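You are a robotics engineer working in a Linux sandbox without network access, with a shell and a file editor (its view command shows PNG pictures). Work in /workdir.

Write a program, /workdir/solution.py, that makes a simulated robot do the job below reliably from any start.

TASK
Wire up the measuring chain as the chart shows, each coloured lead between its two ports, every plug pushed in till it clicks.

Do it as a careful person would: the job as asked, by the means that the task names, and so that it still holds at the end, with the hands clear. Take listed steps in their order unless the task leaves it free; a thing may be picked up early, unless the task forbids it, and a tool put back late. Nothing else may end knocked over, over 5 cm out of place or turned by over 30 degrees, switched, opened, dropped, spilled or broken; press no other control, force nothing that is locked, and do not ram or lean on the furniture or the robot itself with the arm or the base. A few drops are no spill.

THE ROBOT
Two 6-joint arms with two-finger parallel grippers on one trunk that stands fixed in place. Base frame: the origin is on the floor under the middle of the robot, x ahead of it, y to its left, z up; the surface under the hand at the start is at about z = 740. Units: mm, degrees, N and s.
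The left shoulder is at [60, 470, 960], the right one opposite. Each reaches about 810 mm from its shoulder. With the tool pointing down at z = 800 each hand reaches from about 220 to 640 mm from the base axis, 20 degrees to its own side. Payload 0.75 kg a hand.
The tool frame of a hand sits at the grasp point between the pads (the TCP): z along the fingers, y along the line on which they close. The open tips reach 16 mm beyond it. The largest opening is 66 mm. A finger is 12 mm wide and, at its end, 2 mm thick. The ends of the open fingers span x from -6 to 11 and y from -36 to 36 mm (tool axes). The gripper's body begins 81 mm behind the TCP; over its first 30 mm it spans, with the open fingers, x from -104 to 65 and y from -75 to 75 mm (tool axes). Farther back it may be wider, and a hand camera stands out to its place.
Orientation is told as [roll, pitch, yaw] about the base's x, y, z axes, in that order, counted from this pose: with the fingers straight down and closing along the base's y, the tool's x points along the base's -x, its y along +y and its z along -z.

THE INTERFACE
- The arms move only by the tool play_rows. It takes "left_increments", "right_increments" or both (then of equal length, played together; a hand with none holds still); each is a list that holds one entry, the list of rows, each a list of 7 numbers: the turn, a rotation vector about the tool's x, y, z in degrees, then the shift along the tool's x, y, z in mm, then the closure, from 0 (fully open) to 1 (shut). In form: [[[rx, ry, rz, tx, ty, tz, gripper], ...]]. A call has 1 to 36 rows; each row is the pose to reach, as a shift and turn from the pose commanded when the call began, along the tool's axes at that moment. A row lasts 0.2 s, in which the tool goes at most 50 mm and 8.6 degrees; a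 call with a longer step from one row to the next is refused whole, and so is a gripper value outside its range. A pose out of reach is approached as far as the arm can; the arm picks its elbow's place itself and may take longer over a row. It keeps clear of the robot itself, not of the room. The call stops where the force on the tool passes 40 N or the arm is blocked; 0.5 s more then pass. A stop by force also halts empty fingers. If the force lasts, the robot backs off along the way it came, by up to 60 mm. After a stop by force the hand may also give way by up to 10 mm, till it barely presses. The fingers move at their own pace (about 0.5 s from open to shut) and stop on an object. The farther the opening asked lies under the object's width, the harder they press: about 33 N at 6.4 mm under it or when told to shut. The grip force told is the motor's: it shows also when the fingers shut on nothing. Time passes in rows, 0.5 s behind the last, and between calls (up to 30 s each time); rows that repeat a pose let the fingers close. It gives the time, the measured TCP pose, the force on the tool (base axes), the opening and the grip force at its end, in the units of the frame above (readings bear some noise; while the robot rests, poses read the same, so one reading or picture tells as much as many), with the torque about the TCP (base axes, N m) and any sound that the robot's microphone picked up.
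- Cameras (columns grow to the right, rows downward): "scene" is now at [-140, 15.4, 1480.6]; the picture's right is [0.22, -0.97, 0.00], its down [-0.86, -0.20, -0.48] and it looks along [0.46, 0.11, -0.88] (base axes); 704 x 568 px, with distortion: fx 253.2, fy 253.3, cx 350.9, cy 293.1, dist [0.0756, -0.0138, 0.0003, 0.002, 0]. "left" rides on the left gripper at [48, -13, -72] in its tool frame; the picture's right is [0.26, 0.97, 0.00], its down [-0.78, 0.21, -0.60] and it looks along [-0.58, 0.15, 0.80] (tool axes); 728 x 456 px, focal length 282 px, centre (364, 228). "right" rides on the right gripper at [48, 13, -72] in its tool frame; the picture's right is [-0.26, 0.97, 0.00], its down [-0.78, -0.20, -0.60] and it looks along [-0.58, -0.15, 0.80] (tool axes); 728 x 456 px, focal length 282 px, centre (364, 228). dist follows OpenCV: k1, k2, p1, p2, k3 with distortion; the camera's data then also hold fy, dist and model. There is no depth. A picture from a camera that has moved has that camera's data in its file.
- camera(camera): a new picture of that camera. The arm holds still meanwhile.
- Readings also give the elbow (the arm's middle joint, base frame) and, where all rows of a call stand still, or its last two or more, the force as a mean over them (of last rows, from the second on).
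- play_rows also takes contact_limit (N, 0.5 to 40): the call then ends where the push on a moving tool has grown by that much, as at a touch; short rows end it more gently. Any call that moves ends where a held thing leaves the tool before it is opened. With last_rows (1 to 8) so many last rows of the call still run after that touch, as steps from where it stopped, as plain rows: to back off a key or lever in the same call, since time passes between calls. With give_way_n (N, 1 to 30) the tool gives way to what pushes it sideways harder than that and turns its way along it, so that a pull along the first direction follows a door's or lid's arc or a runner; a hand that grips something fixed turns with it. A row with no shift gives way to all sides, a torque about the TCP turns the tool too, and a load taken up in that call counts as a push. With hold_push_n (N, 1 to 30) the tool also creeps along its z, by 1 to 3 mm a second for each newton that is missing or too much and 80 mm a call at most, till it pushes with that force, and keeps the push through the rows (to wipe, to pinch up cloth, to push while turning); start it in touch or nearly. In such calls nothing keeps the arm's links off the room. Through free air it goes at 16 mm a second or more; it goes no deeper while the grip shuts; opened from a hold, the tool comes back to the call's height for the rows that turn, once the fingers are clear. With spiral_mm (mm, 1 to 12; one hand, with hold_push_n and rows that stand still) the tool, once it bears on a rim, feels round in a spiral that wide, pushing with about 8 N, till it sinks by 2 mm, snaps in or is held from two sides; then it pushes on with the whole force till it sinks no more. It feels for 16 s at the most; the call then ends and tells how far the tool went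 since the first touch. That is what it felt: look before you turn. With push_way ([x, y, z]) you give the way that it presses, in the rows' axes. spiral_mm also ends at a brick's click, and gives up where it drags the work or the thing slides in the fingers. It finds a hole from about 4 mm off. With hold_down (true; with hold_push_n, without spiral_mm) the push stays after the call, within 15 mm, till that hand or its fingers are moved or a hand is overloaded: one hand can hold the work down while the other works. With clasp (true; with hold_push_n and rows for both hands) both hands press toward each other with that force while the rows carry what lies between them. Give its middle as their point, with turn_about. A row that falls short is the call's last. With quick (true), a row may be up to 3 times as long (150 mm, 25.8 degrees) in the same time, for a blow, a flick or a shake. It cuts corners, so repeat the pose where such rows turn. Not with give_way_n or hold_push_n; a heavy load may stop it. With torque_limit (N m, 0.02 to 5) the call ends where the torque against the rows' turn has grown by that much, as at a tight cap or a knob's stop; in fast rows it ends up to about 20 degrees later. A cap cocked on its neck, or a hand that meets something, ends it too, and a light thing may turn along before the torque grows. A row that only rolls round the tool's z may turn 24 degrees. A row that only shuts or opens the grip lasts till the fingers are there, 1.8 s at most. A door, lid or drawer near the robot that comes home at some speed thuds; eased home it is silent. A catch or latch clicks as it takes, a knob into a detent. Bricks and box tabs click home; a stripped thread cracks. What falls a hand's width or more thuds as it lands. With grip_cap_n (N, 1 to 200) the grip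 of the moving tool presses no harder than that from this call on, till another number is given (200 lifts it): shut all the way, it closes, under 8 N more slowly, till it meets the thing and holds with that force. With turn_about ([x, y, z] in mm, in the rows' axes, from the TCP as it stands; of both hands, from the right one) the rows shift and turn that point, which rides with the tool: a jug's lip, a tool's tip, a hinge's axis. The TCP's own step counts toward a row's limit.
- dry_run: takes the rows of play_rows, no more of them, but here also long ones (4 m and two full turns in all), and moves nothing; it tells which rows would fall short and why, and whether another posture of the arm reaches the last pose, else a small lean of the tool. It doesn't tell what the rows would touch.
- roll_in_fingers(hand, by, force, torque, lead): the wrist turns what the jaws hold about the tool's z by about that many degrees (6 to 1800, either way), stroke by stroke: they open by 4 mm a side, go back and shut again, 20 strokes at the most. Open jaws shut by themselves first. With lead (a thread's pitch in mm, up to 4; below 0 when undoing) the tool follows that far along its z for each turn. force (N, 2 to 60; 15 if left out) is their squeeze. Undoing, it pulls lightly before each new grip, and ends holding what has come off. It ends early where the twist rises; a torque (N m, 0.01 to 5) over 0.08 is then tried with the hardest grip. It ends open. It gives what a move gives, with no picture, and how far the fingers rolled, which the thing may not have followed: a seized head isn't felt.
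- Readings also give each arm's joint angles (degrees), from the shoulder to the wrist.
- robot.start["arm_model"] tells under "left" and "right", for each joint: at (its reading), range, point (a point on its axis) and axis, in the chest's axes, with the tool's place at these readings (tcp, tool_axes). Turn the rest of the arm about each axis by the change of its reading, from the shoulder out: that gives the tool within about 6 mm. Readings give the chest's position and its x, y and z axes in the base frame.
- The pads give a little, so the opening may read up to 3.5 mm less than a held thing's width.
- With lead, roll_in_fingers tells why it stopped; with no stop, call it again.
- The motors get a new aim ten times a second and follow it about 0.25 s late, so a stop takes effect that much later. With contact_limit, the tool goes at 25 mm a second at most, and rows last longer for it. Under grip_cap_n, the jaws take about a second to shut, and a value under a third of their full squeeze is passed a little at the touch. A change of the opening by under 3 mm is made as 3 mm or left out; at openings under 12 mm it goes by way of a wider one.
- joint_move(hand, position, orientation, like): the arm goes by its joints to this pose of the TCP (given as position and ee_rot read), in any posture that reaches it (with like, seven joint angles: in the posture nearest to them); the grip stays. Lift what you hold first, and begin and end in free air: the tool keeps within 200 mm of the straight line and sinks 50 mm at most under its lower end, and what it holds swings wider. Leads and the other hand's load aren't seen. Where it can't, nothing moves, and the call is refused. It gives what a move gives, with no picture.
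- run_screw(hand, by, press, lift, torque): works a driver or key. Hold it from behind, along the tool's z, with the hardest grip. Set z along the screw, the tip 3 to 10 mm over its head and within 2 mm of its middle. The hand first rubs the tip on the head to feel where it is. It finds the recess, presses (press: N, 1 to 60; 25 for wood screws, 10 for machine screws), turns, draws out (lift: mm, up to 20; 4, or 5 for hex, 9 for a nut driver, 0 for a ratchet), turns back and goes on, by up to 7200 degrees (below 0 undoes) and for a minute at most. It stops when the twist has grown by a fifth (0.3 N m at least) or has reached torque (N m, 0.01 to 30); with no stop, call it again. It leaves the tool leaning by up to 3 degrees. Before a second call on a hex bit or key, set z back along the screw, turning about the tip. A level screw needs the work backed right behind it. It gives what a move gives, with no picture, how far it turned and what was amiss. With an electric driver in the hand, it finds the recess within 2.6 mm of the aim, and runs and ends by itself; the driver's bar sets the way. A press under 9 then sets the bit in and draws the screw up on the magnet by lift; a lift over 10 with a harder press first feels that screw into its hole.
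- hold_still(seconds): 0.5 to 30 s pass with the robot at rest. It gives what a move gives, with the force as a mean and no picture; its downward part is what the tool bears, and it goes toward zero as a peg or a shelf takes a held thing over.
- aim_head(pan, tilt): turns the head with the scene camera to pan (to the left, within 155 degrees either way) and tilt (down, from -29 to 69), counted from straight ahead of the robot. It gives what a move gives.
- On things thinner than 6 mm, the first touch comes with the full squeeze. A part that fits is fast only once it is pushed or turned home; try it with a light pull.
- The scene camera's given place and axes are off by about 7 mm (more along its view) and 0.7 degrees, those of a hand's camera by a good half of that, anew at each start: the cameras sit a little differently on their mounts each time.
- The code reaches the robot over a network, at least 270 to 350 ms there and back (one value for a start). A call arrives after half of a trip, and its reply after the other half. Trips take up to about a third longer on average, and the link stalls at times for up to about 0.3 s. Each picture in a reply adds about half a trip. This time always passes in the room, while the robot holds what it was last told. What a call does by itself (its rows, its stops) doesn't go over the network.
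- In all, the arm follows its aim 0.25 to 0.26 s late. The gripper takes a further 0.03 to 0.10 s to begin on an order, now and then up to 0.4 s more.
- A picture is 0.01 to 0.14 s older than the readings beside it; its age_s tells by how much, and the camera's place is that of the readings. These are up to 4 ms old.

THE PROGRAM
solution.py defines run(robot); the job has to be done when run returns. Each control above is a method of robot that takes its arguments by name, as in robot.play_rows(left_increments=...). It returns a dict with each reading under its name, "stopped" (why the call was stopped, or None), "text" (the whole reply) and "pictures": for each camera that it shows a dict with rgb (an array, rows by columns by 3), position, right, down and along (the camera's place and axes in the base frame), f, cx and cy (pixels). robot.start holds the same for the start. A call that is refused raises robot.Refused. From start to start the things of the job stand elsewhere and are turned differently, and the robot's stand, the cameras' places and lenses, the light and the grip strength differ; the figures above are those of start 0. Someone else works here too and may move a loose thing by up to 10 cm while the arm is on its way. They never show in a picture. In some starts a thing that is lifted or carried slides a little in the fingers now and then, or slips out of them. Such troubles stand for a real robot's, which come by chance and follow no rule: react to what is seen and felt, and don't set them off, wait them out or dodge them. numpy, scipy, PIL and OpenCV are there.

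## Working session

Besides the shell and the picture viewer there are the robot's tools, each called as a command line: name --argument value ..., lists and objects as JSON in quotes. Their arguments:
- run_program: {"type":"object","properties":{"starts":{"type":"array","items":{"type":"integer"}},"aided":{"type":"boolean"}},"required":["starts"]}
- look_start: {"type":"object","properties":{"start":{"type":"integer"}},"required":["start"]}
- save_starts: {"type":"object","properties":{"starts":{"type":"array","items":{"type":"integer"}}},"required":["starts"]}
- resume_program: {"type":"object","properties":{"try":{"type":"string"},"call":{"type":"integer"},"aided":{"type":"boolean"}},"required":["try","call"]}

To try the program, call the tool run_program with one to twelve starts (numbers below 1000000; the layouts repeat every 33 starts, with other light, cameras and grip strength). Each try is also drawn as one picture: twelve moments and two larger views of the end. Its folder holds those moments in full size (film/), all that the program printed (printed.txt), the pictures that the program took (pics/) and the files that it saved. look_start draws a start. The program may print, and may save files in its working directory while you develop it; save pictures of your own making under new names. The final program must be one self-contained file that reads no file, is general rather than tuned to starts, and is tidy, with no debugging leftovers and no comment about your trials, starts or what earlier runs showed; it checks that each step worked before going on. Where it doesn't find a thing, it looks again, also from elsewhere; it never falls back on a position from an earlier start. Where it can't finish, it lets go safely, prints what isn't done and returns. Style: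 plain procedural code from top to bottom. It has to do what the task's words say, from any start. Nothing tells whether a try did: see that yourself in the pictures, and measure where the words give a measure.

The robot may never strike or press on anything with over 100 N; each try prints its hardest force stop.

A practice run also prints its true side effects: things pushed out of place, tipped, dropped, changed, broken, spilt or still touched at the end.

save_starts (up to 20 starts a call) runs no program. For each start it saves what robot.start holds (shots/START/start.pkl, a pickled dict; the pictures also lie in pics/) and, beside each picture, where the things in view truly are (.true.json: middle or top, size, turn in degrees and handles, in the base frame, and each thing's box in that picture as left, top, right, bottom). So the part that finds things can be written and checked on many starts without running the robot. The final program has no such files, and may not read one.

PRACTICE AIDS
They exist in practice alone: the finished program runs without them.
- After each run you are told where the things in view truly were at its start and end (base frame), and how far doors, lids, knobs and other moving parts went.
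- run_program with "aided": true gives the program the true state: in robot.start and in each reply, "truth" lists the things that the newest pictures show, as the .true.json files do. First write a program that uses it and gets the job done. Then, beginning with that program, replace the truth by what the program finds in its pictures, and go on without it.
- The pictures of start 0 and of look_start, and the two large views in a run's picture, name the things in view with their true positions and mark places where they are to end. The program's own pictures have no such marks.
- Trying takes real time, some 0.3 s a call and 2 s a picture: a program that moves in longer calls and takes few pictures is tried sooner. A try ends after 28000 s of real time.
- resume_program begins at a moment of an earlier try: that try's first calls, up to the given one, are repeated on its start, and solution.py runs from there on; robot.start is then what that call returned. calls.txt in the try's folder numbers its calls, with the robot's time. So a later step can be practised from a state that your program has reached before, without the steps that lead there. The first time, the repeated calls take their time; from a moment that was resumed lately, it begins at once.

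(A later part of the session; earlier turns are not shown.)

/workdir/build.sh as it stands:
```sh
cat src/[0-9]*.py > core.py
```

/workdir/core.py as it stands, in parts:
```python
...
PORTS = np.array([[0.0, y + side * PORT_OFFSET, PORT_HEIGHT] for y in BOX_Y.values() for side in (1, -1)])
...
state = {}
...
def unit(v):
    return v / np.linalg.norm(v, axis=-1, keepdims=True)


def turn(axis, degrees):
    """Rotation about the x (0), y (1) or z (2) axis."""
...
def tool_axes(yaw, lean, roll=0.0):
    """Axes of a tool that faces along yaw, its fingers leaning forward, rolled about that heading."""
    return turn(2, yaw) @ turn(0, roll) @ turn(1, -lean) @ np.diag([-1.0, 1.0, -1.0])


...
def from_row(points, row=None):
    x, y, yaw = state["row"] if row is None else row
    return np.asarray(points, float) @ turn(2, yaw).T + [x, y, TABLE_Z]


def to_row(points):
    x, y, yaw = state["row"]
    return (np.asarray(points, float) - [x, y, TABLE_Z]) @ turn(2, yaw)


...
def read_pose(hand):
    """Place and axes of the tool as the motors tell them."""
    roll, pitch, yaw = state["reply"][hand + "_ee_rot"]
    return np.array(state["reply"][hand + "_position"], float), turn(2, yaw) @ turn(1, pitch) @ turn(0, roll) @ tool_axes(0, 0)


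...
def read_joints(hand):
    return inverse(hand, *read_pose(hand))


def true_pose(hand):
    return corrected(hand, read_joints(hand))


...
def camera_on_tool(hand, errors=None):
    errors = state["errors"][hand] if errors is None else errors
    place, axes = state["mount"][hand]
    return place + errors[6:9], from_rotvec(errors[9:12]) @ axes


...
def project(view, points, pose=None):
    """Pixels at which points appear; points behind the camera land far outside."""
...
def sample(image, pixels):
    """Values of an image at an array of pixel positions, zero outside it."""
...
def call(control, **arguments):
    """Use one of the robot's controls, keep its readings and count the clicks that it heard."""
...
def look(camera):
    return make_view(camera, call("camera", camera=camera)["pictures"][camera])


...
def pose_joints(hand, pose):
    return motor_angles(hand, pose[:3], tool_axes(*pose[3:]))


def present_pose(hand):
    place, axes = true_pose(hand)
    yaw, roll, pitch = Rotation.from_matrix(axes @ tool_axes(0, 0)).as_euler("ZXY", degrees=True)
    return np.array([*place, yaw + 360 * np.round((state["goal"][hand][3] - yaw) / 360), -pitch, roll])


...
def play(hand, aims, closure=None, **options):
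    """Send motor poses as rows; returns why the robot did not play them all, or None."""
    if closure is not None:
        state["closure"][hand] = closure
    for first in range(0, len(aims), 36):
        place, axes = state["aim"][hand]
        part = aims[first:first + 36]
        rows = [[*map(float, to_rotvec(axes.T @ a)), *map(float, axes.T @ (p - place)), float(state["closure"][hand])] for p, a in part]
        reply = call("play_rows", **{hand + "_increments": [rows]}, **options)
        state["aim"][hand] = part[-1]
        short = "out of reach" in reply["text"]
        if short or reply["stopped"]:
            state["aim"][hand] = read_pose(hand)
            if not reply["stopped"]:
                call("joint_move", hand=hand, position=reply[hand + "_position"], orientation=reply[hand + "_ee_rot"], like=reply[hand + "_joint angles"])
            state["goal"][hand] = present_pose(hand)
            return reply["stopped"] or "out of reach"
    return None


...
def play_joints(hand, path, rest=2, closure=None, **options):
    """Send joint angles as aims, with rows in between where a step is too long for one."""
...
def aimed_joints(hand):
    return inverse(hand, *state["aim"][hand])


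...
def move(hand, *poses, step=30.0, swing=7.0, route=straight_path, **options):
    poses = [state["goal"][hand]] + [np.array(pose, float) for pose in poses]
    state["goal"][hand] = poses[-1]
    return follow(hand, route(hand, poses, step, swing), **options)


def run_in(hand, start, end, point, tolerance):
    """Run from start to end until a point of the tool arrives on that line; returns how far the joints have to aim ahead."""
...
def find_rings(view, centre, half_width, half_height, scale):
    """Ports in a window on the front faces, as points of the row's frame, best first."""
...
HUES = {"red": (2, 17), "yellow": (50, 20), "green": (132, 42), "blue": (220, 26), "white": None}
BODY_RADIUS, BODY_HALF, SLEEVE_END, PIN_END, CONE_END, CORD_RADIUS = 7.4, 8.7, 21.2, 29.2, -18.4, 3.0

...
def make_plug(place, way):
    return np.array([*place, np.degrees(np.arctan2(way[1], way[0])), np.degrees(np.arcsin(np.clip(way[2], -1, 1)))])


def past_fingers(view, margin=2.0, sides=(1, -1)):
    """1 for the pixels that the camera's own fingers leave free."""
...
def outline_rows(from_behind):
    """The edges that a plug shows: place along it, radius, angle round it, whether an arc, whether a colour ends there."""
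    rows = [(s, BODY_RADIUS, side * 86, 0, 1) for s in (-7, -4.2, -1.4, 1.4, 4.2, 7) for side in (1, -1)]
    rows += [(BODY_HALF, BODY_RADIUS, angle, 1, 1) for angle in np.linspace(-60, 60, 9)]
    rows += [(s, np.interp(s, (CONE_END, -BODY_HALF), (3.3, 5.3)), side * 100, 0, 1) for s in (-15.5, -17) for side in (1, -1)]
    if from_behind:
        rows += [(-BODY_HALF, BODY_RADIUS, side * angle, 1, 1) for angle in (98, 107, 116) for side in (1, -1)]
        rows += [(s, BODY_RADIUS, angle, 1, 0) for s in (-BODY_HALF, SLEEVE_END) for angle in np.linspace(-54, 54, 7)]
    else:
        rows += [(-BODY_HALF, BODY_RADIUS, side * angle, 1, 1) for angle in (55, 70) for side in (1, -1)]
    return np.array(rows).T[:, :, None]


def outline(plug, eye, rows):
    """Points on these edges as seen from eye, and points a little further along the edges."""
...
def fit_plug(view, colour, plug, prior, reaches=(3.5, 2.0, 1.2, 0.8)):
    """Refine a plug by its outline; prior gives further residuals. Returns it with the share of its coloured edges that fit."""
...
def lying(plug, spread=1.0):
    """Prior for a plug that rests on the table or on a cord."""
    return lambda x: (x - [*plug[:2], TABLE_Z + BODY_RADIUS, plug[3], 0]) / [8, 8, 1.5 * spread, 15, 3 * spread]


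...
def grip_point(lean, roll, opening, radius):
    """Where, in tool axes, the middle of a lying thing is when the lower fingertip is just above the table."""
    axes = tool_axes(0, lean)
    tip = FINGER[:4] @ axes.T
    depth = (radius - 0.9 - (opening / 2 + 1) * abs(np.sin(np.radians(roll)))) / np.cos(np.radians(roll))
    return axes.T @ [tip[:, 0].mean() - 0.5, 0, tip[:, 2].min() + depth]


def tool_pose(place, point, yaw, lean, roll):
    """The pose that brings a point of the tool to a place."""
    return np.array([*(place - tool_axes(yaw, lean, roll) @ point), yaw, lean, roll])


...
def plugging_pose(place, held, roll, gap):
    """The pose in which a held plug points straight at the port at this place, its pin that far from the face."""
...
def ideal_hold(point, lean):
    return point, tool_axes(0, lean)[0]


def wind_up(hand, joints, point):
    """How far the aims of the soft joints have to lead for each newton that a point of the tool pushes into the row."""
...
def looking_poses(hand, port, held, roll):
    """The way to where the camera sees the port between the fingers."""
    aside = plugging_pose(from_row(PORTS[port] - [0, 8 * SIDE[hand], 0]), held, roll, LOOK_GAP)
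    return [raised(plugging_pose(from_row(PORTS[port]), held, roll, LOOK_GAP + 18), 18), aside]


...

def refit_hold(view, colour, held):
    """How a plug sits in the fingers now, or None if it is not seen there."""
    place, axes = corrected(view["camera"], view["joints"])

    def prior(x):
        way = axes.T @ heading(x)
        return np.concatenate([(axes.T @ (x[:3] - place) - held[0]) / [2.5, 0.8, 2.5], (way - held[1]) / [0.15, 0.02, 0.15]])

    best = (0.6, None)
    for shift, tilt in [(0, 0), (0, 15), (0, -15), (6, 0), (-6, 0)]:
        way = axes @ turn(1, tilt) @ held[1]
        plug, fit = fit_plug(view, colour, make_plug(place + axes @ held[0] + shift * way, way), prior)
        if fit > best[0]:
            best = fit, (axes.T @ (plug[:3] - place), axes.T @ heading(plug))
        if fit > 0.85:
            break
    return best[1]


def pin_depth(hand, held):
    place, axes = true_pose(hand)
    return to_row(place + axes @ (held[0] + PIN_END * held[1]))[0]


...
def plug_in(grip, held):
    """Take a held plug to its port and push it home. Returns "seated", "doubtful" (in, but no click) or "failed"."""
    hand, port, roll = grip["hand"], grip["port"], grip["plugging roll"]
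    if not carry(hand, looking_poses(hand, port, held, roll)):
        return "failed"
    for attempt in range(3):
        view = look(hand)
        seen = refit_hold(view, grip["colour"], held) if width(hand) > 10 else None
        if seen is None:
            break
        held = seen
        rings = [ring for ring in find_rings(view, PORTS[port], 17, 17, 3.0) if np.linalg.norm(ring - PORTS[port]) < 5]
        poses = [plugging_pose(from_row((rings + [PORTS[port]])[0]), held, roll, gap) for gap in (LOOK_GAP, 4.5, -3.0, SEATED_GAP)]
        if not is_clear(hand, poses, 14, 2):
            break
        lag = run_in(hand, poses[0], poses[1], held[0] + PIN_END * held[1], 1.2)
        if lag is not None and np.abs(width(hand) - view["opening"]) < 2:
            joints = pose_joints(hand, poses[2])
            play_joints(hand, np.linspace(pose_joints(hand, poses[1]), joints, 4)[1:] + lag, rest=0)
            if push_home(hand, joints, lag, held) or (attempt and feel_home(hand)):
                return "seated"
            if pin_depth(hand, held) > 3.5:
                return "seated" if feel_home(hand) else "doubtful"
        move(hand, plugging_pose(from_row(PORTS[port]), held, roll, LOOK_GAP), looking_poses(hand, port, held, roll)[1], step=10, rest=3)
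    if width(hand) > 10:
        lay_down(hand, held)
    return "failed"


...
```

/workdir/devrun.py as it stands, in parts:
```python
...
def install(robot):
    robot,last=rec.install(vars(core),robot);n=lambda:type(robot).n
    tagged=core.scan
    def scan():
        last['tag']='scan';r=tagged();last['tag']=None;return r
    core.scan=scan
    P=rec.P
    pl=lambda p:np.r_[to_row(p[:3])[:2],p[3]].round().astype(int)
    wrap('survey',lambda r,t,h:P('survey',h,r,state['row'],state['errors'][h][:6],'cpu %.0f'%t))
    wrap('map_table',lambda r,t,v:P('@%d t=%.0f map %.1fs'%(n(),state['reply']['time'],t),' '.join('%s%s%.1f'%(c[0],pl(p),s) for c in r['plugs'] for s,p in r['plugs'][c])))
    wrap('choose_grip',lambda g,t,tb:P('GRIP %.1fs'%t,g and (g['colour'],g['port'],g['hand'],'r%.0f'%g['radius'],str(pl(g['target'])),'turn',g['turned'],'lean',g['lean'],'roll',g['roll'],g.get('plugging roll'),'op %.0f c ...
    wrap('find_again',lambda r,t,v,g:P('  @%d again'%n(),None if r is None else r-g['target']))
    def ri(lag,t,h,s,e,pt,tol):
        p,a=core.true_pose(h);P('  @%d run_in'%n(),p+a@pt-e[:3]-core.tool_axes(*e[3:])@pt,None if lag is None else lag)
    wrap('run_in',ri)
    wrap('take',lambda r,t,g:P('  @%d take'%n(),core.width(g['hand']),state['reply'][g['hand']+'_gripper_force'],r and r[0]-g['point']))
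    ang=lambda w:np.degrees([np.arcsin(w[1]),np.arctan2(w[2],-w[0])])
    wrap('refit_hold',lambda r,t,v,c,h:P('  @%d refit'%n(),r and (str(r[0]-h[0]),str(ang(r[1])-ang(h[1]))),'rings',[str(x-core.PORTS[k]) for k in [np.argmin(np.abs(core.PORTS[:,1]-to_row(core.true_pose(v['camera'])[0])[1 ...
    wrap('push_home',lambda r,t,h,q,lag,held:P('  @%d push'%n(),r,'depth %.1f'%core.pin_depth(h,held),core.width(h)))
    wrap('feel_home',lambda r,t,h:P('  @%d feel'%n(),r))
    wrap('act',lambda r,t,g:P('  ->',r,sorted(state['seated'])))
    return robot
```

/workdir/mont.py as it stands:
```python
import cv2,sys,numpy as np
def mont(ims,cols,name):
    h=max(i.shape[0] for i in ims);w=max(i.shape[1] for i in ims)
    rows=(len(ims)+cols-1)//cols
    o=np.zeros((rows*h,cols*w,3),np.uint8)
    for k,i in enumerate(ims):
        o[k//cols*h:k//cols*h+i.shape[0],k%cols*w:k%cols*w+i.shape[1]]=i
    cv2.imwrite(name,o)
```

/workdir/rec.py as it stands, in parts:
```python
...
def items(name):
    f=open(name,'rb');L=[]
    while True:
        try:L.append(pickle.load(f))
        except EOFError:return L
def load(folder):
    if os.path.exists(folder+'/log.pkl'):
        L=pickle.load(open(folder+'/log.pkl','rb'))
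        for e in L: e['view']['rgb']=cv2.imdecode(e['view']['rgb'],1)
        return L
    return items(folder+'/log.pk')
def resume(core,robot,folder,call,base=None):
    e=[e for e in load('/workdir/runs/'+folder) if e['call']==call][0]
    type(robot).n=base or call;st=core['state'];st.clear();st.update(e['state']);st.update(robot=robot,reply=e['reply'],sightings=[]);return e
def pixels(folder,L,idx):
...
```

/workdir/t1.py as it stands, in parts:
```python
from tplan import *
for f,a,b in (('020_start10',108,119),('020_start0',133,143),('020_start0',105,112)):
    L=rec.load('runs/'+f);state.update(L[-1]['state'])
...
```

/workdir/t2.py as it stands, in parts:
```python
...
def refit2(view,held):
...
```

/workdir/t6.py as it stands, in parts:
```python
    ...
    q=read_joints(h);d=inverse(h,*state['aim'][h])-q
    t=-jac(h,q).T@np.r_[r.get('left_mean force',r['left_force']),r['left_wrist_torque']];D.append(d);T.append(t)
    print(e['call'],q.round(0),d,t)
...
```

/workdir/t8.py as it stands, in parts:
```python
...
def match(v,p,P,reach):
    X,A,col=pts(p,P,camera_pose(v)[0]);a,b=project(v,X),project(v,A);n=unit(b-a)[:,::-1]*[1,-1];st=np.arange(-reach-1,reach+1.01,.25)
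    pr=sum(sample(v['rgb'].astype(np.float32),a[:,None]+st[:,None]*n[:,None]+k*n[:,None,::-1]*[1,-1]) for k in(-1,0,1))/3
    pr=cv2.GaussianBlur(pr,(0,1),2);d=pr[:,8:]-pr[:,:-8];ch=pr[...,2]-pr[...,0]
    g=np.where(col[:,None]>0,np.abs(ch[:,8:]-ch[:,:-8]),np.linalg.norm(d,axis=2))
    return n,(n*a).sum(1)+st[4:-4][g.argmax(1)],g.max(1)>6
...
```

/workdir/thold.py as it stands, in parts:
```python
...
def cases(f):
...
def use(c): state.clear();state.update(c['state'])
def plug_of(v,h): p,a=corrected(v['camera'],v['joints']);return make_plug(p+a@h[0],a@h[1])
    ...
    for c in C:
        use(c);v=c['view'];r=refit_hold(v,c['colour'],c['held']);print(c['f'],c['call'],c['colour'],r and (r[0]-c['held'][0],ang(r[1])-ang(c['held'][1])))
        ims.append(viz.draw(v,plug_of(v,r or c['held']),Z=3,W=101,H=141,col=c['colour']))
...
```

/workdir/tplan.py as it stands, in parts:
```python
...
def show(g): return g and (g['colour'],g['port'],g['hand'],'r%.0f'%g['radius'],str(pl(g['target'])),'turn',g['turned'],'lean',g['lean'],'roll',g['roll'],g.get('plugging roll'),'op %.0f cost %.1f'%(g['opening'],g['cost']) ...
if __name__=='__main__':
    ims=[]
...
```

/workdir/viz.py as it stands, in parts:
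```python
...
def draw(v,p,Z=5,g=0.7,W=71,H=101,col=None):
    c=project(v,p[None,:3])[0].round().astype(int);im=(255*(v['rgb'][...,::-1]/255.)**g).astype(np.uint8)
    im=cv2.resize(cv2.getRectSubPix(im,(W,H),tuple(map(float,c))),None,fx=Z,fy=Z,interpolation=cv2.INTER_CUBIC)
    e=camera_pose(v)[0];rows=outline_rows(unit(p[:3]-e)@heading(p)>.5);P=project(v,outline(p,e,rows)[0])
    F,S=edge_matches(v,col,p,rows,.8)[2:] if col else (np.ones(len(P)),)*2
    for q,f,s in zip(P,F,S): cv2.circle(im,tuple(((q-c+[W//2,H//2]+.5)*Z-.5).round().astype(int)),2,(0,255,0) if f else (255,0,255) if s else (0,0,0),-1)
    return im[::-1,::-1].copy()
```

View /workdir/v/a.png

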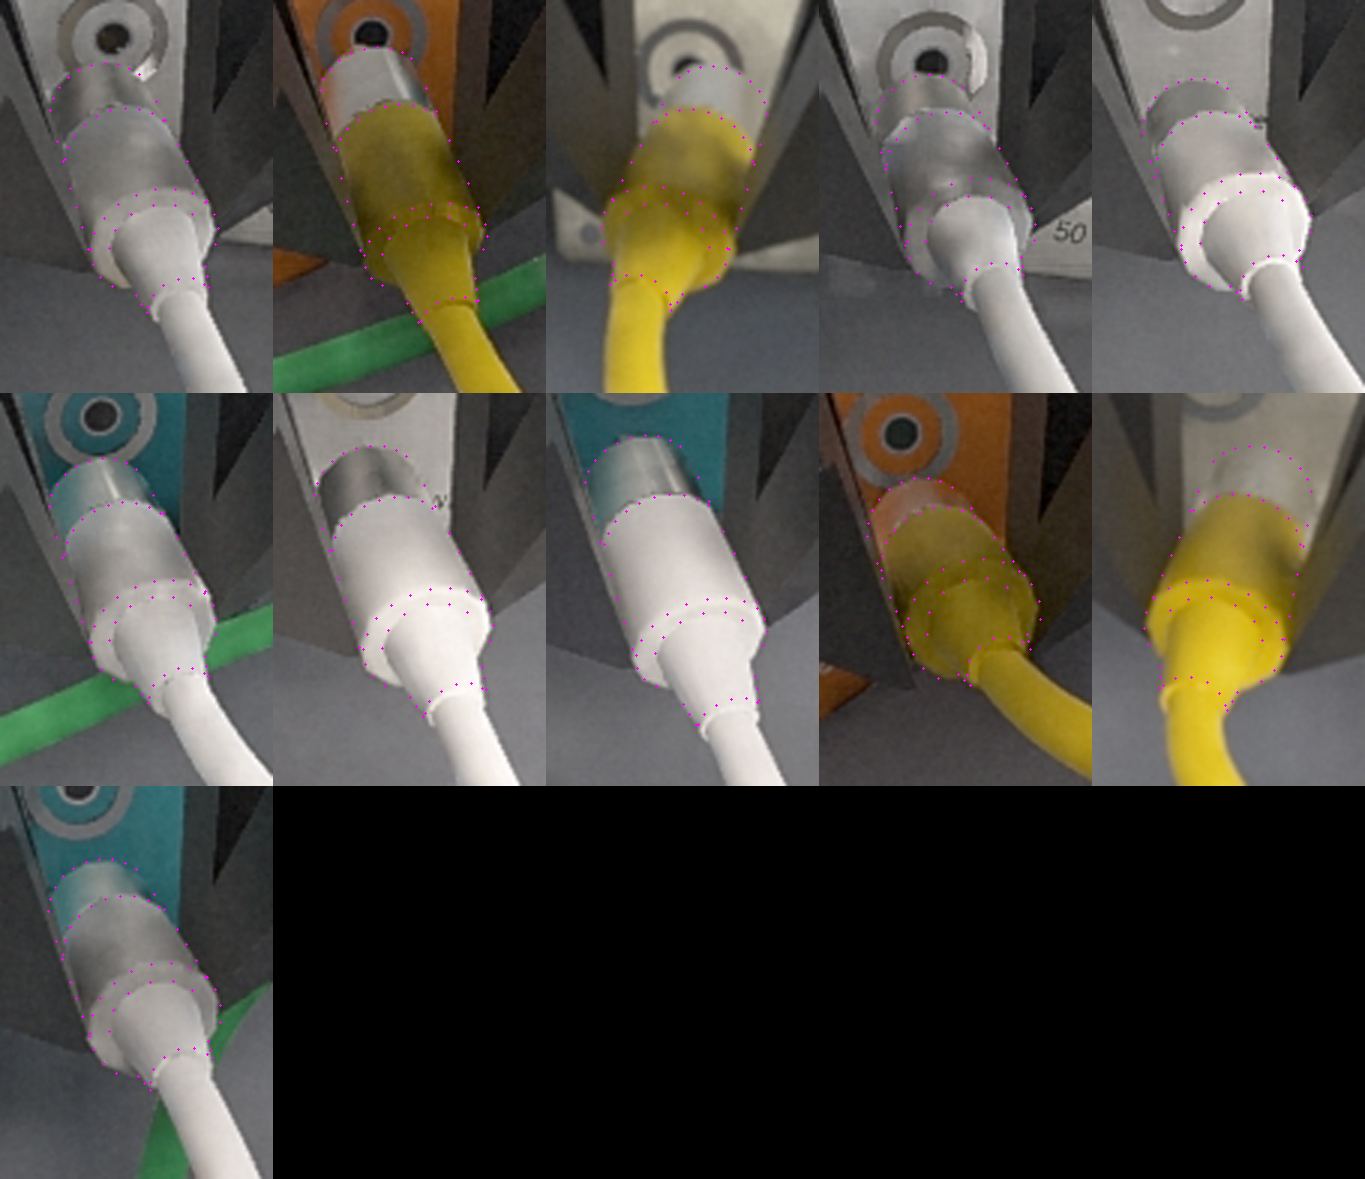

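```bash
cd /workdir && cat > t3.py <<'E'
import t2
from t2 import *
C=[c for f in ('020_start0','020_start10') for c in cases(f)]
def edges(g):
    sr,se,cb,ce,cr,br=g
    return np.array([(s, BODY_RADIUS, side * 86, 0) for s in (-6, -2, 2, 6) for side in (1, -1)]+[(s, sr, side * 86, 0) for s in (13, 18) for side in (1, -1)]
                      + [(s, np.interp(s, (ce, -BODY_HALF), (cr, cb)), side * 105, 0) for s in (-14, -15.5, -17) for side in (1, -1)]
                      + [(s, r, angle, 1) for s,r in ((br,BODY_RADIUS), (se,sr)) for angle in np.linspace(-66, 66, 10)]
                      + [(-BODY_HALF, BODY_RADIUS, angle, 1) for angle in np.linspace(-120, 120, 15)]
                      + [(s, radius, angle, 1) for s, radius in ((-BODY_HALF, cb), (ce, cr)) for angle in np.linspace(-70, 70, 6)]).T[:, :, None]
def ev(g,pr=False):
    t2.HELD_EDGES=edges(g);S=[];E=[]
    for c in C:
        use(c);v=c['view'];s,h,b=refit2(v,c['held']);p=plug_of(v,h)
        T=min((t for t in c['truth'] if 'plug' in t['name']),key=lambda t:np.linalg.norm(np.array(t['centre'])-p[:3]))
        S.append(s);E.append([p[4],T['tilt']-90,p[2]-T['centre'][2]])
    E=np.array(E)
    if pr: print(E.T)
    return np.mean(S),np.median(np.abs(E[:,0]-E[:,1])),np.median(np.abs(E[:,0]+E[:,1]))
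g=np.array([7.4,21.2,5.3,-18.4,3.3,8.7]);best=ev(g,True);print(best)
for it in range(2):
  for i,d in enumerate((.25,.6,.25,.5,.2,.4)):
    for sg in (1,-1):
        while True:
            h=g.copy();h[i]+=sg*d/(1+it);r=ev(h)
            if r[0]<=best[0]:break
            g,best=h,r
  print(g.round(2).tolist(),best)
ev(g,True)
E
time python3 t3.py
```

```text
[[  4.1   5.6   0.1  -0.2   1.    5.2  20.3   2.   11.1   2.2  21.  -14.    1.4  -1.2   1.7   0.4  -0.6   8.3   0.    3.3   1.2  -0.3  -2.2   4.8]
 [  4.    3.   -1.   -1.    0.    3.   19.    2.   11.    2.    3.  -15.    1.   -2.    1.   -2.   -2.    5.   -2.    3.    0.   -1.   -3.    4. ]
 [ -3.5  -3.6  -3.4  -2.9  -3.   -2.9  -4.2  -2.9  -4.9  -3.4  -1.   -2.1  -3.2  -1.6  -2.4  -2.3  -2.3  -2.7  -3.1  -3.   -1.7  -2.5  -2.   -2.2]]
(np.float64(0.399077652941354), np.float64(0.8919452428684695), np.float64(4.110374051960067))
[6.9, 21.2, 5.05, -18.9, 3.1, 8.7] (np.float64(0.41768353066644787), np.float64(1.3707783268671814), np.float64(3.847268443035437))
[6.9, 21.2, 4.92, -18.9, 3.1, 8.7] (np.float64(0.41879070195973944), np.float64(1.365318694746366), np.float64(3.6868890311540965))
[[  4.5   5.    1.6   0.3   0.5   5.8  20.8   2.5  10.9   2.    5.8 -13.3   2.4  -0.6   2.2  -1.1  -1.1   7.3   1.5   3.3   1.7   0.4  -0.2   5.3]
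 [  4.    3.   -1.   -1.    0.    3.   19.    2.   11.    2.    3.  -15.    1.   -2.    1.   -2.   -2.    5.   -2.    3.    0.   -1.   -3.    4. ]
 [ -3.4  -3.5  -3.1  -3.1  -2.4  -2.5  -4.6  -2.8  -4.3  -2.9  -4.2  -1.8  -3.   -1.8  -2.9  -2.1  -2.1  -3.   -4.4  -2.5  -2.4  -3.1  -2.4  -2.3]]
real	2m16.958s
user	2m7.857s
sys	0m7.396s
```

```bash
cd /workdir && python3 - <<'E'
import json,glob
T=json.load(open(glob.glob('shots/0/pics/*scene*.true.json')[0]))
T=T if isinstance(T,list) else T.get('things',T)
for t in T: print(str({k:v for k,v in t.items() if k!='box'})[:330])
E
cat > t1.py <<'E'
from tplan import *
for f in ('020_start0','020_start10'):
    L=rec.load('runs/'+f);E=[]
    for c in (70,):
        i=[k for k,e in enumerate(L) if e['tag']=='scan']
    import re
    print([l.split('again')[1] for l in open('runs/%s/trace.txt'%f) if 'again [' in l and not l.strip().endswith('0.  0. ]')])
E
python3 t1.py | tr -d '\\n' | cut -c1-2500
```

```text
{'name': 'red coaxial lead', 'centre': [231.0, 223.0, 743.0], 'corners': [[219.0, 138.0, 743.0], [259.0, 143.0, 742.0], [239.0, 327.0, 747.0], [196.0, 321.0, 747.0]], 'top_z': 747.0}
{'name': 'red coaxial plug', 'centre': [236.0, 349.0, 747.0], 'size': [15.0, 15.0, 50.0], 'yaw': 98.0, 'tilt': 90, 'foot_top_z': [740.0, 755.0]}
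{'name': 'yellow coaxial lead', 'centre': [303.0, -257.0, 743.0], 'corners': [[302.0, -331.0, 743.0], [345.0, -316.0, 743.0], [297.0, -165.0, 747.0], [254.0, -178.0, 747.0]], 'top_z': 747.0}
{'name': 'yellow coaxial plug', 'centre': [247.0, -156.0, 747.0], 'size': [15.0, 15.0, 50.0], 'yaw': 48.0, 'tilt': 90, 'foot_top_z': [740.0, 755.0]}
{'name': 'yellow coaxial plug', 'centre': [290.0, -144.0, 747.0], 'size': [15.0, 15.0, 50.0], 'yaw': -174.0, 'tilt': 90, 'foot_top_z': [740.0, 755.0]}
{'name': 'green coaxial lead', 'centre': [397.0, 210.0, 743.0], 'corners': [[377.0, 98.0, 743.0], [417.0, 99.0, 743.0], [418.0, 344.0, 747.0], [374.0, 343.0, 747.0]], 'top_z': 747.0}
{'name': 'green coaxial plug', 'centre': [374.0, 365.0, 747.0], 'size': [15.0, 15.0, 50.0], 'yaw': 169.0, 'tilt': 90, 'foot_top_z': [740.0, 755.0]}
{'name': 'green coaxial plug', 'centre': [418.0, 367.0, 747.0], 'size': [15.0, 15.0, 50.0], 'yaw': 83.0, 'tilt': 90, 'foot_top_z': [740.0, 755.0]}
{'name': 'blue coaxial lead', 'centre': [267.0, -16.0, 743.0], 'corners': [[253.0, -89.0, 742.0], [294.0, -86.0, 743.0], [285.0, 74.0, 747.0], [241.0, 72.0, 747.0]], 'top_z': 747.0}
{'name': 'blue coaxial plug', 'centre': [240.0, 95.0, 747.0], 'size': [15.0, 15.0, 50.0], 'yaw': 129.0, 'tilt': 90, 'foot_top_z': [740.0, 755.0]}
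{'name': 'blue coaxial plug', 'centre': [284.0, 97.0, 747.0], 'size': [15.0, 15.0, 50.0], 'yaw': 152.0, 'tilt': 90, 'foot_top_z': [740.0, 755.0]}
{'name': 'white coaxial lead', 'centre': [399.0, -216.0, 743.0], 'corners': [[395.0, -301.0, 743.0], [436.0, -294.0, 742.0], [395.0, -112.0, 747.0], [359.0, -121.0, 747.0]], 'top_z': 747.0}
{'name': 'white coaxial plug', 'centre': [354.0, -99.0, 747.0], 'size': [15.0, 15.0, 50.0], 'yaw': 160.0, 'tilt': 90, 'foot_top_z': [740.0, 755.0]}
{'name': 'white coaxial plug', 'centre': [390.0, -90.0, 747.0], 'size': [15.0, 15.0, 50.0], 'yaw': 35.0, 'tilt': 90, 'foot_top_z': [740.0, 755.0]}
{'name': 'wiring chart', 'centre': [685.0, 26.0, 898.0], 'size': [420.0, 183.0, 315.0], 'yaw': -84.0, 'tilt': 0, 'foot_top_z': [740.0, 1055.0]}
[' [ 0.9 -0.5 -1.3  0.2 -2.9]', ' [ 0.5 -0.5 -2.6  1.3 -2.3]', ' [-0.4  1.9 -3.9  0.9  1.2]', ' [ 0.8 -3.9  0.   0.   0. ]', ' [ 0.7 -1.9  0.   0.   0. ]', ' [ 0.4 -0.9  0.   0.   0. ]', ' [0. 0. 0. 0. 0.]', ' [ 0.9 -0.2 -3.   1.6  1.9]', ' [ 0.8 -1.  -1.4  1.   1.3]', ' [ 0.9 -0.6 -1.6 -0.6  0.2]', ' [ 0.8 -1.9  0.   0.   0. ]', ' [-2.1 -0.6  3.4 -9.  -6.7]', ' [-2.1 -0.5  1.7 -5.3  0.2]', ' [ 0.4  0.  -2.4 -1.8 -1.8]', ' [ 0.5 -1.4 -1.2 -1.  -4.9]', ' [ 0.5 -1.4  0.3 -0.4 -1.3]', ' [0. 2. 0. 0. 0.]', ' [ 0.2 -0.6  0.8  0.2 -5.3]', ' [-1. -0.  0.  0.  0.]', ' [ 0.5 -1.1 -1.  -0.2 -0.2]', ' [-0.7  1.5  2.5  4.   3.4]', ' [ 0.5 -0.8  0.   0.   0. ]', ' [ 0.   1.4 -1.5 -0.8 -3.1]', ' [ 0.  -1.1 -1.6 -0.  -1.4]']
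[' [ 1.5  0.1 -1.9  1.2  2.1]', ' [ 0.5 -1.9 -1.5  1.  -0.7]', ' [-0.4  3.   0.   0.   0. ]', ' [-2.3  9.7  0.   0.   0. ]', ' [-2.8  8.5  0.   0.   0. ]', ' [-3.2  8.4  0.   0.   0. ]', ' [-1.7  3.6  0.   0.   0. ]', ' [-1.2  5.9  0.   0.   0. ]', ' [-1.1  2.8  0.   0.   0. ]', ' [ 1.   1.1 -2.6  1.6  2.4]', ' [ 1.4  0.8 -2.9  0.6  1.5]', ' [-1.3  4.8  0.   0.   0. ]', ' [ 0.9  0.4 -1.6  1.7  2.5]', ' [ 1.   0.3 -1.4 -4.7  2.7]', ' [-0.3  1.  -1.5  1.4  4.2]', ' [-0.3 -0.4 -1.2  0.2 -0.8]', ' [-0.3 -0.  -1.3  2.2  1.9]', ' [-0.8 -0.7  0.   0.   0. ]', ' [ 0.5  0.5 -1.1 -2.3 -4.4]', ' [0. 0. 0. 0. 0.]', ' [-0.8  0.2 -0.2 -1.7 -4.3]', ' [-9.9 -1.1  0.   0.   0. ]', ' [-8.9 -1.2  0.   0.   0. ]', ' [-8.9 -1.1  0.   0.   0. ]', ' [-8.9 -1.   0.   0.   0. ]', ' [-9.9 -1.2  0.   0.   0. ]', ' [-8.8 -1.8  0.   0.   0. ]', ' [-8.9 -1.1  0.   0.   0. ]', ' [-3.   0.3  0.   0.   0. ]', ' [0. 0. 0. 0. 0.]', ' [ 5.4 -4.5  0.   0.   0. ]', ' [-0.5 -0.4  0.7 -3.4 -9.2]']
```

```bash
cd /workdir && cat > thover.py <<'E'
from tplan import *
import re,viz
def hovers(f):
    T=open('runs/%s/trace.txt'%f).read().split('\n');out=[]
    for l in T:
        if l.startswith('GRIP') and '(' in l: g=eval(l[l.index('('):])
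        m=re.match(r'  @(\d+) again (.*)',l)
        if m and g[3]=='r7': out.append((int(m[1]),g[0],np.array(g[4].strip('[]').split(),float),m[2]))
    L=rec.load('runs/'+f);res=[]
    for c,col,t,r in out:
        i=[k for k,e in enumerate(L) if e['call']==c][0];v=rec.pixels('runs/'+f,L,[i])[0];state.update(L[i]['state'])
        res.append(dict(f=f,call=c,colour=col,view=v,state=L[i]['state'],truth=L[i]['truth'],target=np.array([*from_row([t[0],t[1],BODY_RADIUS]),t[2],0]),res=r))
    return res
if __name__=='__main__':
    ims=[]
    for f in sys.argv[2:]:
        for c in hovers(f):
            if c['res']=='None' or c['colour'] in sys.argv[1]:
                state.update(c['state']);p,fit=fit_plug(c['view'],c['colour'],c['target'],lying(c['target']));print(f,c['call'],c['colour'],c['res'],fit)
                ims.append(viz.draw(c['view'],p,Z=3,W=91,H=111,col=c['colour']))
    mont(ims,5,'v/a.png')
E
python3 thover.py white 020_start0 020_start10
```

```text
020_start0 73 white [ 0.9 -0.5 -1.3  0.2 -2.9] 1.0
020_start0 181 blue None 0.0
020_start0 371 green None 0.5172413793103449
020_start0 631 white [-0.7  1.5  2.5  4.   3.4] 0.7741935483870968
020_start0 670 white [ 0.   1.4 -1.5 -0.8 -3.1] 0.9032258064516129
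020_start0 709 white [ 0.  -1.1 -1.6 -0.  -1.4] 1.0
020_start10 73 white [ 1.5  0.1 -1.9  1.2  2.1] 1.0
020_start10 102 white [ 0.5 -1.9 -1.5  1.  -0.7] 1.0
020_start10 232 white None 0.45454545454545453
020_start10 889 white [-0.5 -0.4  0.7 -3.4 -9.2] 1.0
```

View /workdir/v/a.png

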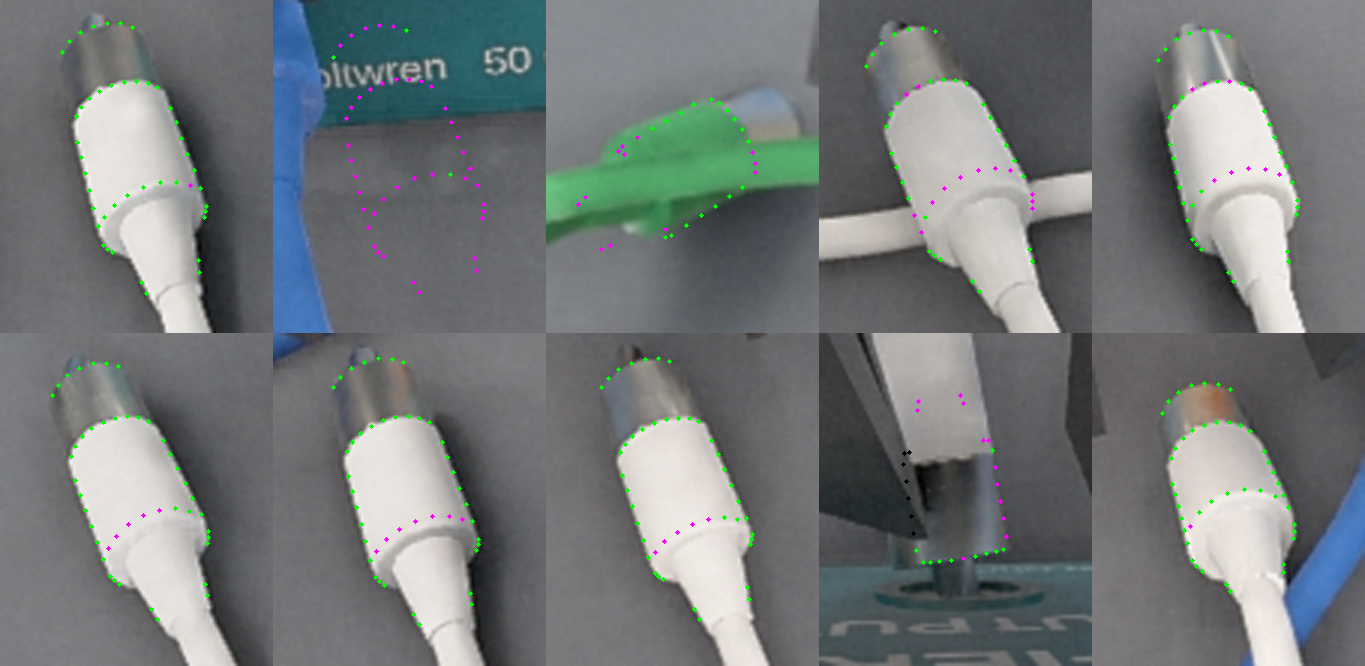

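```bash
cd /workdir && python3 - <<'E'
import re
p='src/40_plugs.py';s=open(p).read()
s=s.replace("BODY_RADIUS, BODY_HALF, SLEEVE_END, PIN_END, CONE_END, CORD_RADIUS = 7.4, 8.7, 21.2, 29.2, -18.4, 3.0",
"BODY_RADIUS, SLEEVE_RADIUS, CONE_RADII, CORD_RADIUS = 7.4, 6.9, (3.1, 5.0), 3.0\nCONE_END, BODY_HALF, SLEEVE_END, PIN_END = -18.9, 8.7, 21.2, 29.2")
s=s.replace("(CONE_END, -BODY_HALF), (3.3, 5.3))","(CONE_END, -BODY_HALF), CONE_RADII)")
s=s.replace("rows += [(s, BODY_RADIUS, angle, 1, 0) for s in (-BODY_HALF, SLEEVE_END) for angle in np.linspace(-54, 54, 7)]",
"rows += [(s, radius, angle, 1, 0) for s, radius in ((-BODY_HALF, BODY_RADIUS), (SLEEVE_END, SLEEVE_RADIUS)) for angle in np.linspace(-54, 54, 7)]")
s=s.rstrip('\n')+'''


def held_edges():
    """The edges that a plug in the fingers shows to the camera behind it, in the form of outline_rows."""
    sides = [(s, BODY_RADIUS, 86) for s in (-6, -2, 2, 6)] + [(s, SLEEVE_RADIUS, 86) for s in (13, 18)]
    sides += [(s, np.interp(s, (CONE_END, -BODY_HALF), CONE_RADII), 105) for s in (-14, -15.5, -17)]
    arcs = [(SLEEVE_END, SLEEVE_RADIUS, 66, 10), (BODY_HALF, BODY_RADIUS, 66, 10), (-BODY_HALF, BODY_RADIUS, 120, 15),
            (-BODY_HALF, CONE_RADII[1], 70, 6), (CONE_END, CONE_RADII[0], 70, 6)]
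    rows = [(s, radius, side * angle, 0, 0) for s, radius, angle in sides for side in (1, -1)]
    rows += [(s, radius, angle, 1, 0) for s, radius, span, count in arcs for angle in np.linspace(-span, span, count)]
    return np.array(rows).T[:, :, None]


def edge_field(view, blur):
    """For each pixel, the strength of its edge and its doubled direction, whichever side is brighter."""
    smooth = cv2.GaussianBlur(np.log(view["rgb"].astype(np.float32) + 20), (0, 0), blur)
    slope = (cv2.Sobel(smooth, -1, 1, 0) + 1j * cv2.Sobel(smooth, -1, 0, 1)) * blur / 8
    strength = np.linalg.norm(slope, axis=2)
    field = np.sum(slope ** 2, axis=2) / (strength * (strength + 0.05) + 1e-4)
    return np.dstack([field.real, field.imag]).astype(np.float32)


# Blur, then reach and step of the search along the tool's x, y and z, in pitch and in yaw.
HOLD_SEARCH = [(1.5, [(8, 0.5), (0, 1), (6, 0.5), (30, 3), (0, 1)]), (0.9, [(0.6, 0.2), (0.6, 0.3), (0.6, 0.2), (3, 1), (1.5, 0.75)]),
               (0.9, [(0.4, 0.1), (0.2, 0.1), (0.4, 0.1), (2, 0.5), (0.5, 0.5)])]


def refit_hold(view, held):
    """How a plug sits in the fingers now, as its middle and heading in tool axes, or None if it is not seen there."""
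    eye, rows = camera_on_tool(view["camera"]), held_edges()
    free = past_fingers(view, 0.0, [np.sign(eye[0][1])])[..., None]
    change = np.zeros(5)
    for blur, spans in HOLD_SEARCH:
        field = edge_field(view, blur) * free
        *moves, pitches, yaws = [middle + np.arange(-reach, reach + 1e-6, step) for middle, (reach, step) in zip(change, spans)]
        shifts = np.array(np.meshgrid(*moves)).reshape(3, -1).T
        options = []
        for pitch, yaw in ((pitch, yaw) for pitch in pitches for yaw in yaws):
            way = turn(1, pitch) @ unit(held[1] * [1, 0, 1] + [0, np.radians(yaw), 0])
            points, ahead = outline(make_plug(held[0] + change[:3], way), eye[0], rows)
            doubled = (unit(project(view, ahead, eye) - project(view, points, eye)) @ [1, 1j]) ** 2
            edges = sample(field, project(view, points + (shifts - change[:3])[:, None], eye))
            scores = -np.mean(edges[..., 0] * doubled.real + edges[..., 1] * doubled.imag, axis=1)
            scores -= 1e-3 * (np.sum((shifts / [2.5, 0.5, 2.5]) ** 2, axis=1) + (pitch / 8) ** 2 + yaw ** 2)
            options.append((scores.max(), np.array([*shifts[scores.argmax()], pitch, yaw]), way))
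        score, change, way = max(options, key=lambda option: option[0])
    return (held[0] + change[:3], way) if score > 0.22 else None
'''
open(p,'w').write(s)
p='src/60_handle.py';s=open(p).read()
a=s.index('def refit_hold');b=s.index('def pin_depth');s=s[:a]+s[b:]
s=s.replace('refit_hold(view, grip["colour"], held)','refit_hold(view, held)')
open(p,'w').write(s)
E
sh build.sh; sed -i "s/lambda r,t,v,c,h:P('  @%d refit'/lambda r,t,v,h:P('  @%d refit'/" devrun.py; sed -i "s/refit_hold(v,c\['colour'\],c\['held'\])/refit_hold(v,c['held'])/" thold.py
cat > t1.py <<'E'
from thold import *
E=[]
for c in [c for f in ('020_start0','020_start10') for c in cases(f)]:
    use(c);v=c['view'];h=refit_hold(v,c['held']);p=plug_of(v,h)
    T=min((t for t in c['truth'] if 'plug' in t['name']),key=lambda t:np.linalg.norm(np.array(t['centre'])-p[:3]));E.append(p[4]-T['tilt']+90)
print(np.array(E))
E
python3 t1.py
cat > exp1.py <<'E'
import sys; sys.path.insert(0,'/workdir')
import core,rec,devrun
from core import *
def truth(last,hand,held):
    v=look(hand);p,a=true_pose(hand);c=p+a@held[0]
    T=min((t for t in last['truth'] if 'plug' in t['name']),key=lambda t:np.linalg.norm(np.array(t['centre'])-c))
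    return '%s t%d'%(np.array(T['centre']).astype(int).tolist(),T['tilt'])
def experiment(robot,folder,callno,port,lean,roll):
    robot,last=rec.install(vars(core),robot);e=rec.resume(vars(core),robot,folder,callno);P=rec.P
    hand=e['view']['camera'];held=ideal_hold(grip_point(lean,0,24,BODY_RADIUS),lean)
    for dy,dz,dyaw,dp,wig in ((0,0,0,0,0),(0,0,0,0,1),(0,0,4,0,0),(0,0,4,0,1),(0,0,-4,5,0),(0,0,-4,5,1),(2,0,0,-5,0),(2,0,0,-5,1),(0,3,0,0,1),(-3,0,0,0,1)):
        view=look(hand);seen=refit_hold(view,held)
        if seen is None: P('lost');return
        P('TRIAL',dy,dz,dyaw,dp,wig,'hold',seen[0],np.degrees(np.arctan2(seen[1][2],-seen[1][0])).round(1));held=seen;pin=held[0]+PIN_END*held[1]
        rings=[r for r in find_rings(view,PORTS[port],17,17,3.) if np.linalg.norm(r-PORTS[port])<5];place=from_row((rings+[PORTS[port]])[0]+[0,dy,dz])
        def pose(gap,a=0,b=0):
            q=plugging_pose(place,held,roll,gap);return tool_pose(q[:3]+tool_axes(*q[3:])@pin,pin,q[3]+dyaw+a,q[4]+dp+b,q[5])
        lag=run_in(hand,pose(28),pose(4.5),pin,1.2);joints=pose_joints(hand,pose(-3));lead=wind_up(hand,joints,pin)
        play_joints(hand,np.linspace(pose_joints(hand,pose(4.5)),joints,4)[1:]+lag,rest=0)
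        c0=state['clicks'];F0=0
        def rep(t):
            p,a=true_pose(hand);r=state['reply']
            P('  ',t,'pin',to_row(p+a@pin)-PORTS[port],'F',np.array(r[hand+'_force']).round(),'T',(np.array(r[hand+'_wrist_torque'])*10).round(),'B'*bool(r['stopped']),'CLICK'*(state['clicks']>c0),truth(last,hand,held))
        for F in (6,10,14,18,22):
            play_joints(hand,[joints+lag+f*lead for f in np.linspace(F0,F,4)[1:]],rest=3);F0=F
            if not wig or state['clicks']>c0: rep('s%d'%F)
            if state['clicks']>c0 or state['reply']['stopped']:break
            if wig:
                W=[(3*min(k/3,1)*np.cos(k*np.pi/4),3*min(k/3,1)*np.sin(k*np.pi/4)) for k in range(1,12)]+[(0,0)]
                play_joints(hand,[pose_joints(hand,pose(-3,a,b))+lag+F*lead for a,b in W],rest=1);rep('w%d'%F)
                if state['clicks']>c0 or state['reply']['stopped']:break
        if state['clicks']==c0:
            way=true_pose(hand)[1].T@turn(2,state['row'][2])[:,0]
            play_joints(hand,np.linspace(aimed_joints(hand),read_joints(hand),5)[1:],rest=1)
            play(hand,[state['aim'][hand]]*3,hold_push_n=22,spiral_mm=4,push_way=way.tolist());rep('spiral')
            if not state['reply']['stopped']:
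                r=state['reply']
                try: call('joint_move',hand=hand,position=r[hand+'_position'],orientation=r[hand+'_ee_rot'],like=r[hand+'_joint angles']);state['aim'][hand]=(np.array(r[hand+'_position']),read_pose(hand)[1])
                except robot.Refused as x: P('refused',x)
                rep('resync')
        play_joints(hand,np.linspace(aimed_joints(hand),read_joints(hand),5)[1:],rest=1);c0=state['clicks'];rep('relaxed')
        j=read_joints(hand);F0=0
        for F in (6,11,16,21):
            play_joints(hand,[j-f*lead for f in np.linspace(F0,F,4)[1:]],rest=1);F0=F
            if pin_depth(hand,held)<0:break
        rep('pulled%d'%F)
        state['goal'][hand]=present_pose(hand)
        move(hand,pose(28),looking_poses(hand,port,held,roll)[1],step=10,rest=3)
E
cat > solution.py <<'E'
import sys; sys.path.insert(0,'/workdir')
import exp1
def run(robot):
    exp1.experiment(robot,'020_start0',131,6,32,0)
E
```

```text
[ 0.5  2.   2.6  1.3  0.5  2.8  1.8  0.5 -0.1  0.   2.8  2.1  1.4  1.4  1.2  0.9  0.9  2.8  3.   0.3  2.1  1.4  2.8  1.3]
```

resume_program --try "020_start0" --call 131 --aided true

```text
start 0: the program ran to its end; ended at 374 s after 26 calls; force stops 0; side effects: none; picture: runs/021_start0/film.png
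truly, at the start (base frame, mm): red coaxial lead middle [231.0, 223.0, 743.0]; red coaxial plug middle [236.0, 349.0, 747.0], turned 98.0 degrees; yellow coaxial lead middle [303.0, -257.0, 743.0]; yellow coaxial plug middle [247.0, -156.0, 747.0], turned 48.0 degrees; yellow coaxial plug middle [290.0, -144.0, 747.0], turned -174.0 degrees; green coaxial lead middle [397.0, 210.0, 743.0]; green coaxial plug middle [374.0, 365.0, 747.0], turned 169.0 degrees; green coaxial plug middle [418.0, 367.0, 747.0], turned 83.0 degrees; blue coaxial lead middle [267.0, -16.0, 743.0]; blue coaxial plug middle [240.0, 95.0, 747.0], turned 129.0 degrees; blue coaxial plug middle [284.0, 97.0, 747.0], turned 152.0 degrees; white coaxial lead middle [399.0, -216.0, 743.0]; white coaxial plug middle [354.0, -99.0, 747.0], turned 160.0 degrees; white coaxial plug middle [390.0, -90.0, 747.0], turned 35.0 degrees; wiring chart middle [685.0, 26.0, 898.0], turned -84.0 degrees
truly, at the end (base frame, mm): red coaxial lead middle [231.0, 223.0, 743.0]; red coaxial plug middle [236.0, 349.0, 747.0], turned 98.0 degrees; yellow coaxial lead middle [299.0, -257.0, 743.0]; yellow coaxial plug middle [247.0, -156.0, 748.0], turned 53.0 degrees; yellow coaxial plug middle [289.0, -143.0, 748.0], turned -172.0 degrees; green coaxial lead middle [397.0, 210.0, 743.0]; green coaxial plug middle [374.0, 365.0, 747.0], turned 169.0 degrees; green coaxial plug middle [418.0, 367.0, 747.0], turned 83.0 degrees; blue coaxial lead middle [327.0, -122.0, 762.0]; blue coaxial plug middle [429.0, -220.0, 782.0], turned -90.0 degrees; white coaxial lead middle [309.0, -271.0, 745.0]; white coaxial plug middle [324.0, -114.0, 748.0], turned -53.0 degrees; white coaxial plug middle [332.0, -222.0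, 753.0], turned -60.0 degrees; wiring chart middle [685.0, 26.0, 898.0], turned -84.0 degrees
```

```bash
cd /workdir && cut -c1-200 runs/021_start0/trace.txt
```

```text
TRIAL 0 0 0 0 0 hold [ 1.9 -0.3 14.5] 29.0
   s6 pin [ 1.6  0.9 -0.5] F [-11.  -4.   4.] T [-0.  1. -0.]   [421, -18, 782] t87
   s10 pin [ 2.1  0.2 -0.2] F [-14.  -6.   3.] T [-0.  1. -0.]   [422, -18, 783] t88
   s14 pin [ 4.3 -1.   0.3] F [-12.   2.   2.] T [ 0.  4. -0.]   [425, -19, 783] t88
   s18 pin [ 6.5 -1.   0.5] F [-20.  -5.  -0.] T [1. 2. 0.]   [425, -19, 783] t87
   s22 pin [ 8.  -1.2  1.8] F [-23.  -4.   1.] T [2. 4. 1.]   [426, -19, 784] t85
   # 147 play_rows ['the right tool went since the first touch: [5.2, 1.4, 0.9]', 'heard: snap', 'stopped in row 3 (right hand): it sank and bears again, or is held from two sides; the commanded pose 
   spiral pin [12.   0.1 -0.7] F [2. 3. 2.] T [-0. -0. -0.] B CLICK [429, -19, 783] t86
   relaxed pin [12.  -0.  -0.7] F [1. 3. 2.] T [-1. -0. -0.]   [429, -19, 783] t86
   pulled21 pin [11.2  0.3 -1.8] F [20. -0.  1.] T [-1. -4.  0.]   [429, -19, 783] t88
   # 156 play_rows ['stopped in row 8 (right hand): the held thing left the tool; the commanded pose is now the measured one']
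lost
```

```bash
cd /workdir && python3 - <<'E'
s=open('exp1.py').read()
a=s.index("    for dy,dz");b=s.index('\n',a)
s=s[:a]+"    for dy,dz,dyaw,dp,wig in ((0,0,0,0,1),):"+s[b:]
s=s[:s.index("        j=read_joints(hand)")]+"        v=look(hand);h=refit_hold(v,held);P('hold',h[0],np.degrees(np.arctan2(h[1][2],-h[1][0])).round(1))\n"
open('exp1.py','w').write(s)
E
```

```text
(no output)
```

resume_program --try "020_start0" --call 131 --aided true

```text
start 0: the program ran to its end; ended at 365 s after 22 calls; force stops 0; side effects: chain blue lead a is still touched; picture: runs/022_start0/film.png
truly, at the start (base frame, mm): red coaxial lead middle [231.0, 223.0, 743.0]; red coaxial plug middle [236.0, 349.0, 747.0], turned 98.0 degrees; yellow coaxial lead middle [303.0, -257.0, 743.0]; yellow coaxial plug middle [247.0, -156.0, 747.0], turned 48.0 degrees; yellow coaxial plug middle [290.0, -144.0, 747.0], turned -174.0 degrees; green coaxial lead middle [397.0, 210.0, 743.0]; green coaxial plug middle [374.0, 365.0, 747.0], turned 169.0 degrees; green coaxial plug middle [418.0, 367.0, 747.0], turned 83.0 degrees; blue coaxial lead middle [267.0, -16.0, 743.0]; blue coaxial plug middle [240.0, 95.0, 747.0], turned 129.0 degrees; blue coaxial plug middle [284.0, 97.0, 747.0], turned 152.0 degrees; white coaxial lead middle [399.0, -216.0, 743.0]; white coaxial plug middle [354.0, -99.0, 747.0], turned 160.0 degrees; white coaxial plug middle [390.0, -90.0, 747.0], turned 35.0 degrees; wiring chart middle [685.0, 26.0, 898.0], turned -84.0 degrees
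truly, at the end (base frame, mm): red coaxial lead middle [231.0, 223.0, 743.0]; red coaxial plug middle [236.0, 349.0, 747.0], turned 98.0 degrees; yellow coaxial lead middle [299.0, -257.0, 743.0]; yellow coaxial plug middle [247.0, -156.0, 748.0], turned 56.0 degrees; yellow coaxial plug middle [289.0, -143.0, 748.0], turned -172.0 degrees; green coaxial lead middle [397.0, 210.0, 743.0]; green coaxial plug middle [374.0, 365.0, 747.0], turned 169.0 degrees; green coaxial plug middle [418.0, 367.0, 747.0], turned 83.0 degrees; blue coaxial lead middle [328.0, -120.0, 763.0]; blue coaxial plug middle [430.0, -19.0, 782.0], turned -89.0 degrees; blue coaxial plug middle [429.0, -220.0, 782.0], turned -90.0 degrees; white coaxial lead middle [309.0, -271.0, 745.0]; white coaxial plug middle [324.0, -114.0, 748.0], turned -53.0 degrees; white coaxial plug middle [332.0, -222.0, 753.0], turned -60.0 degrees; wiring chart middle [685.0, 26.0, 898.0], turned -84.0 degrees
```

```bash
cd /workdir && cut -c1-200 runs/022_start0/trace.txt
```

```text
TRIAL 0 0 0 0 1 hold [ 1.8 -0.3 14.5] 28.5
   w6 pin [ 4.9 -0.9 -3.8] F [-6. -2.  0.] T [ 0. -1.  0.]   [424, -19, 780] t95
   w10 pin [ 6.1 -1.2 -2.9] F [-10.  -0.   0.] T [ 1. -1.  0.]   [425, -19, 780] t94
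   w14 pin [ 7.3 -1.2 -4.1] F [-12.   3.   1.] T [-0. -1.  0.]   [426, -20, 780] t96
   w18 pin [ 8.9 -1.6 -2.1] F [-15.   2.  -0.] T [ 0. -0.  0.]   [426, -20, 781] t92
   w22 pin [13.3 -1.3  0.1] F [-17.   3.  -2.] T [ 1. -1.  1.]  CLICK [430, -19, 782] t89
   relaxed pin [12.7 -0.4  0. ] F [2. 6. 3.] T [-0.  0. -1.]   [430, -19, 782] t90
hold [ 3.1 -0.8 14.3] 29.0
```

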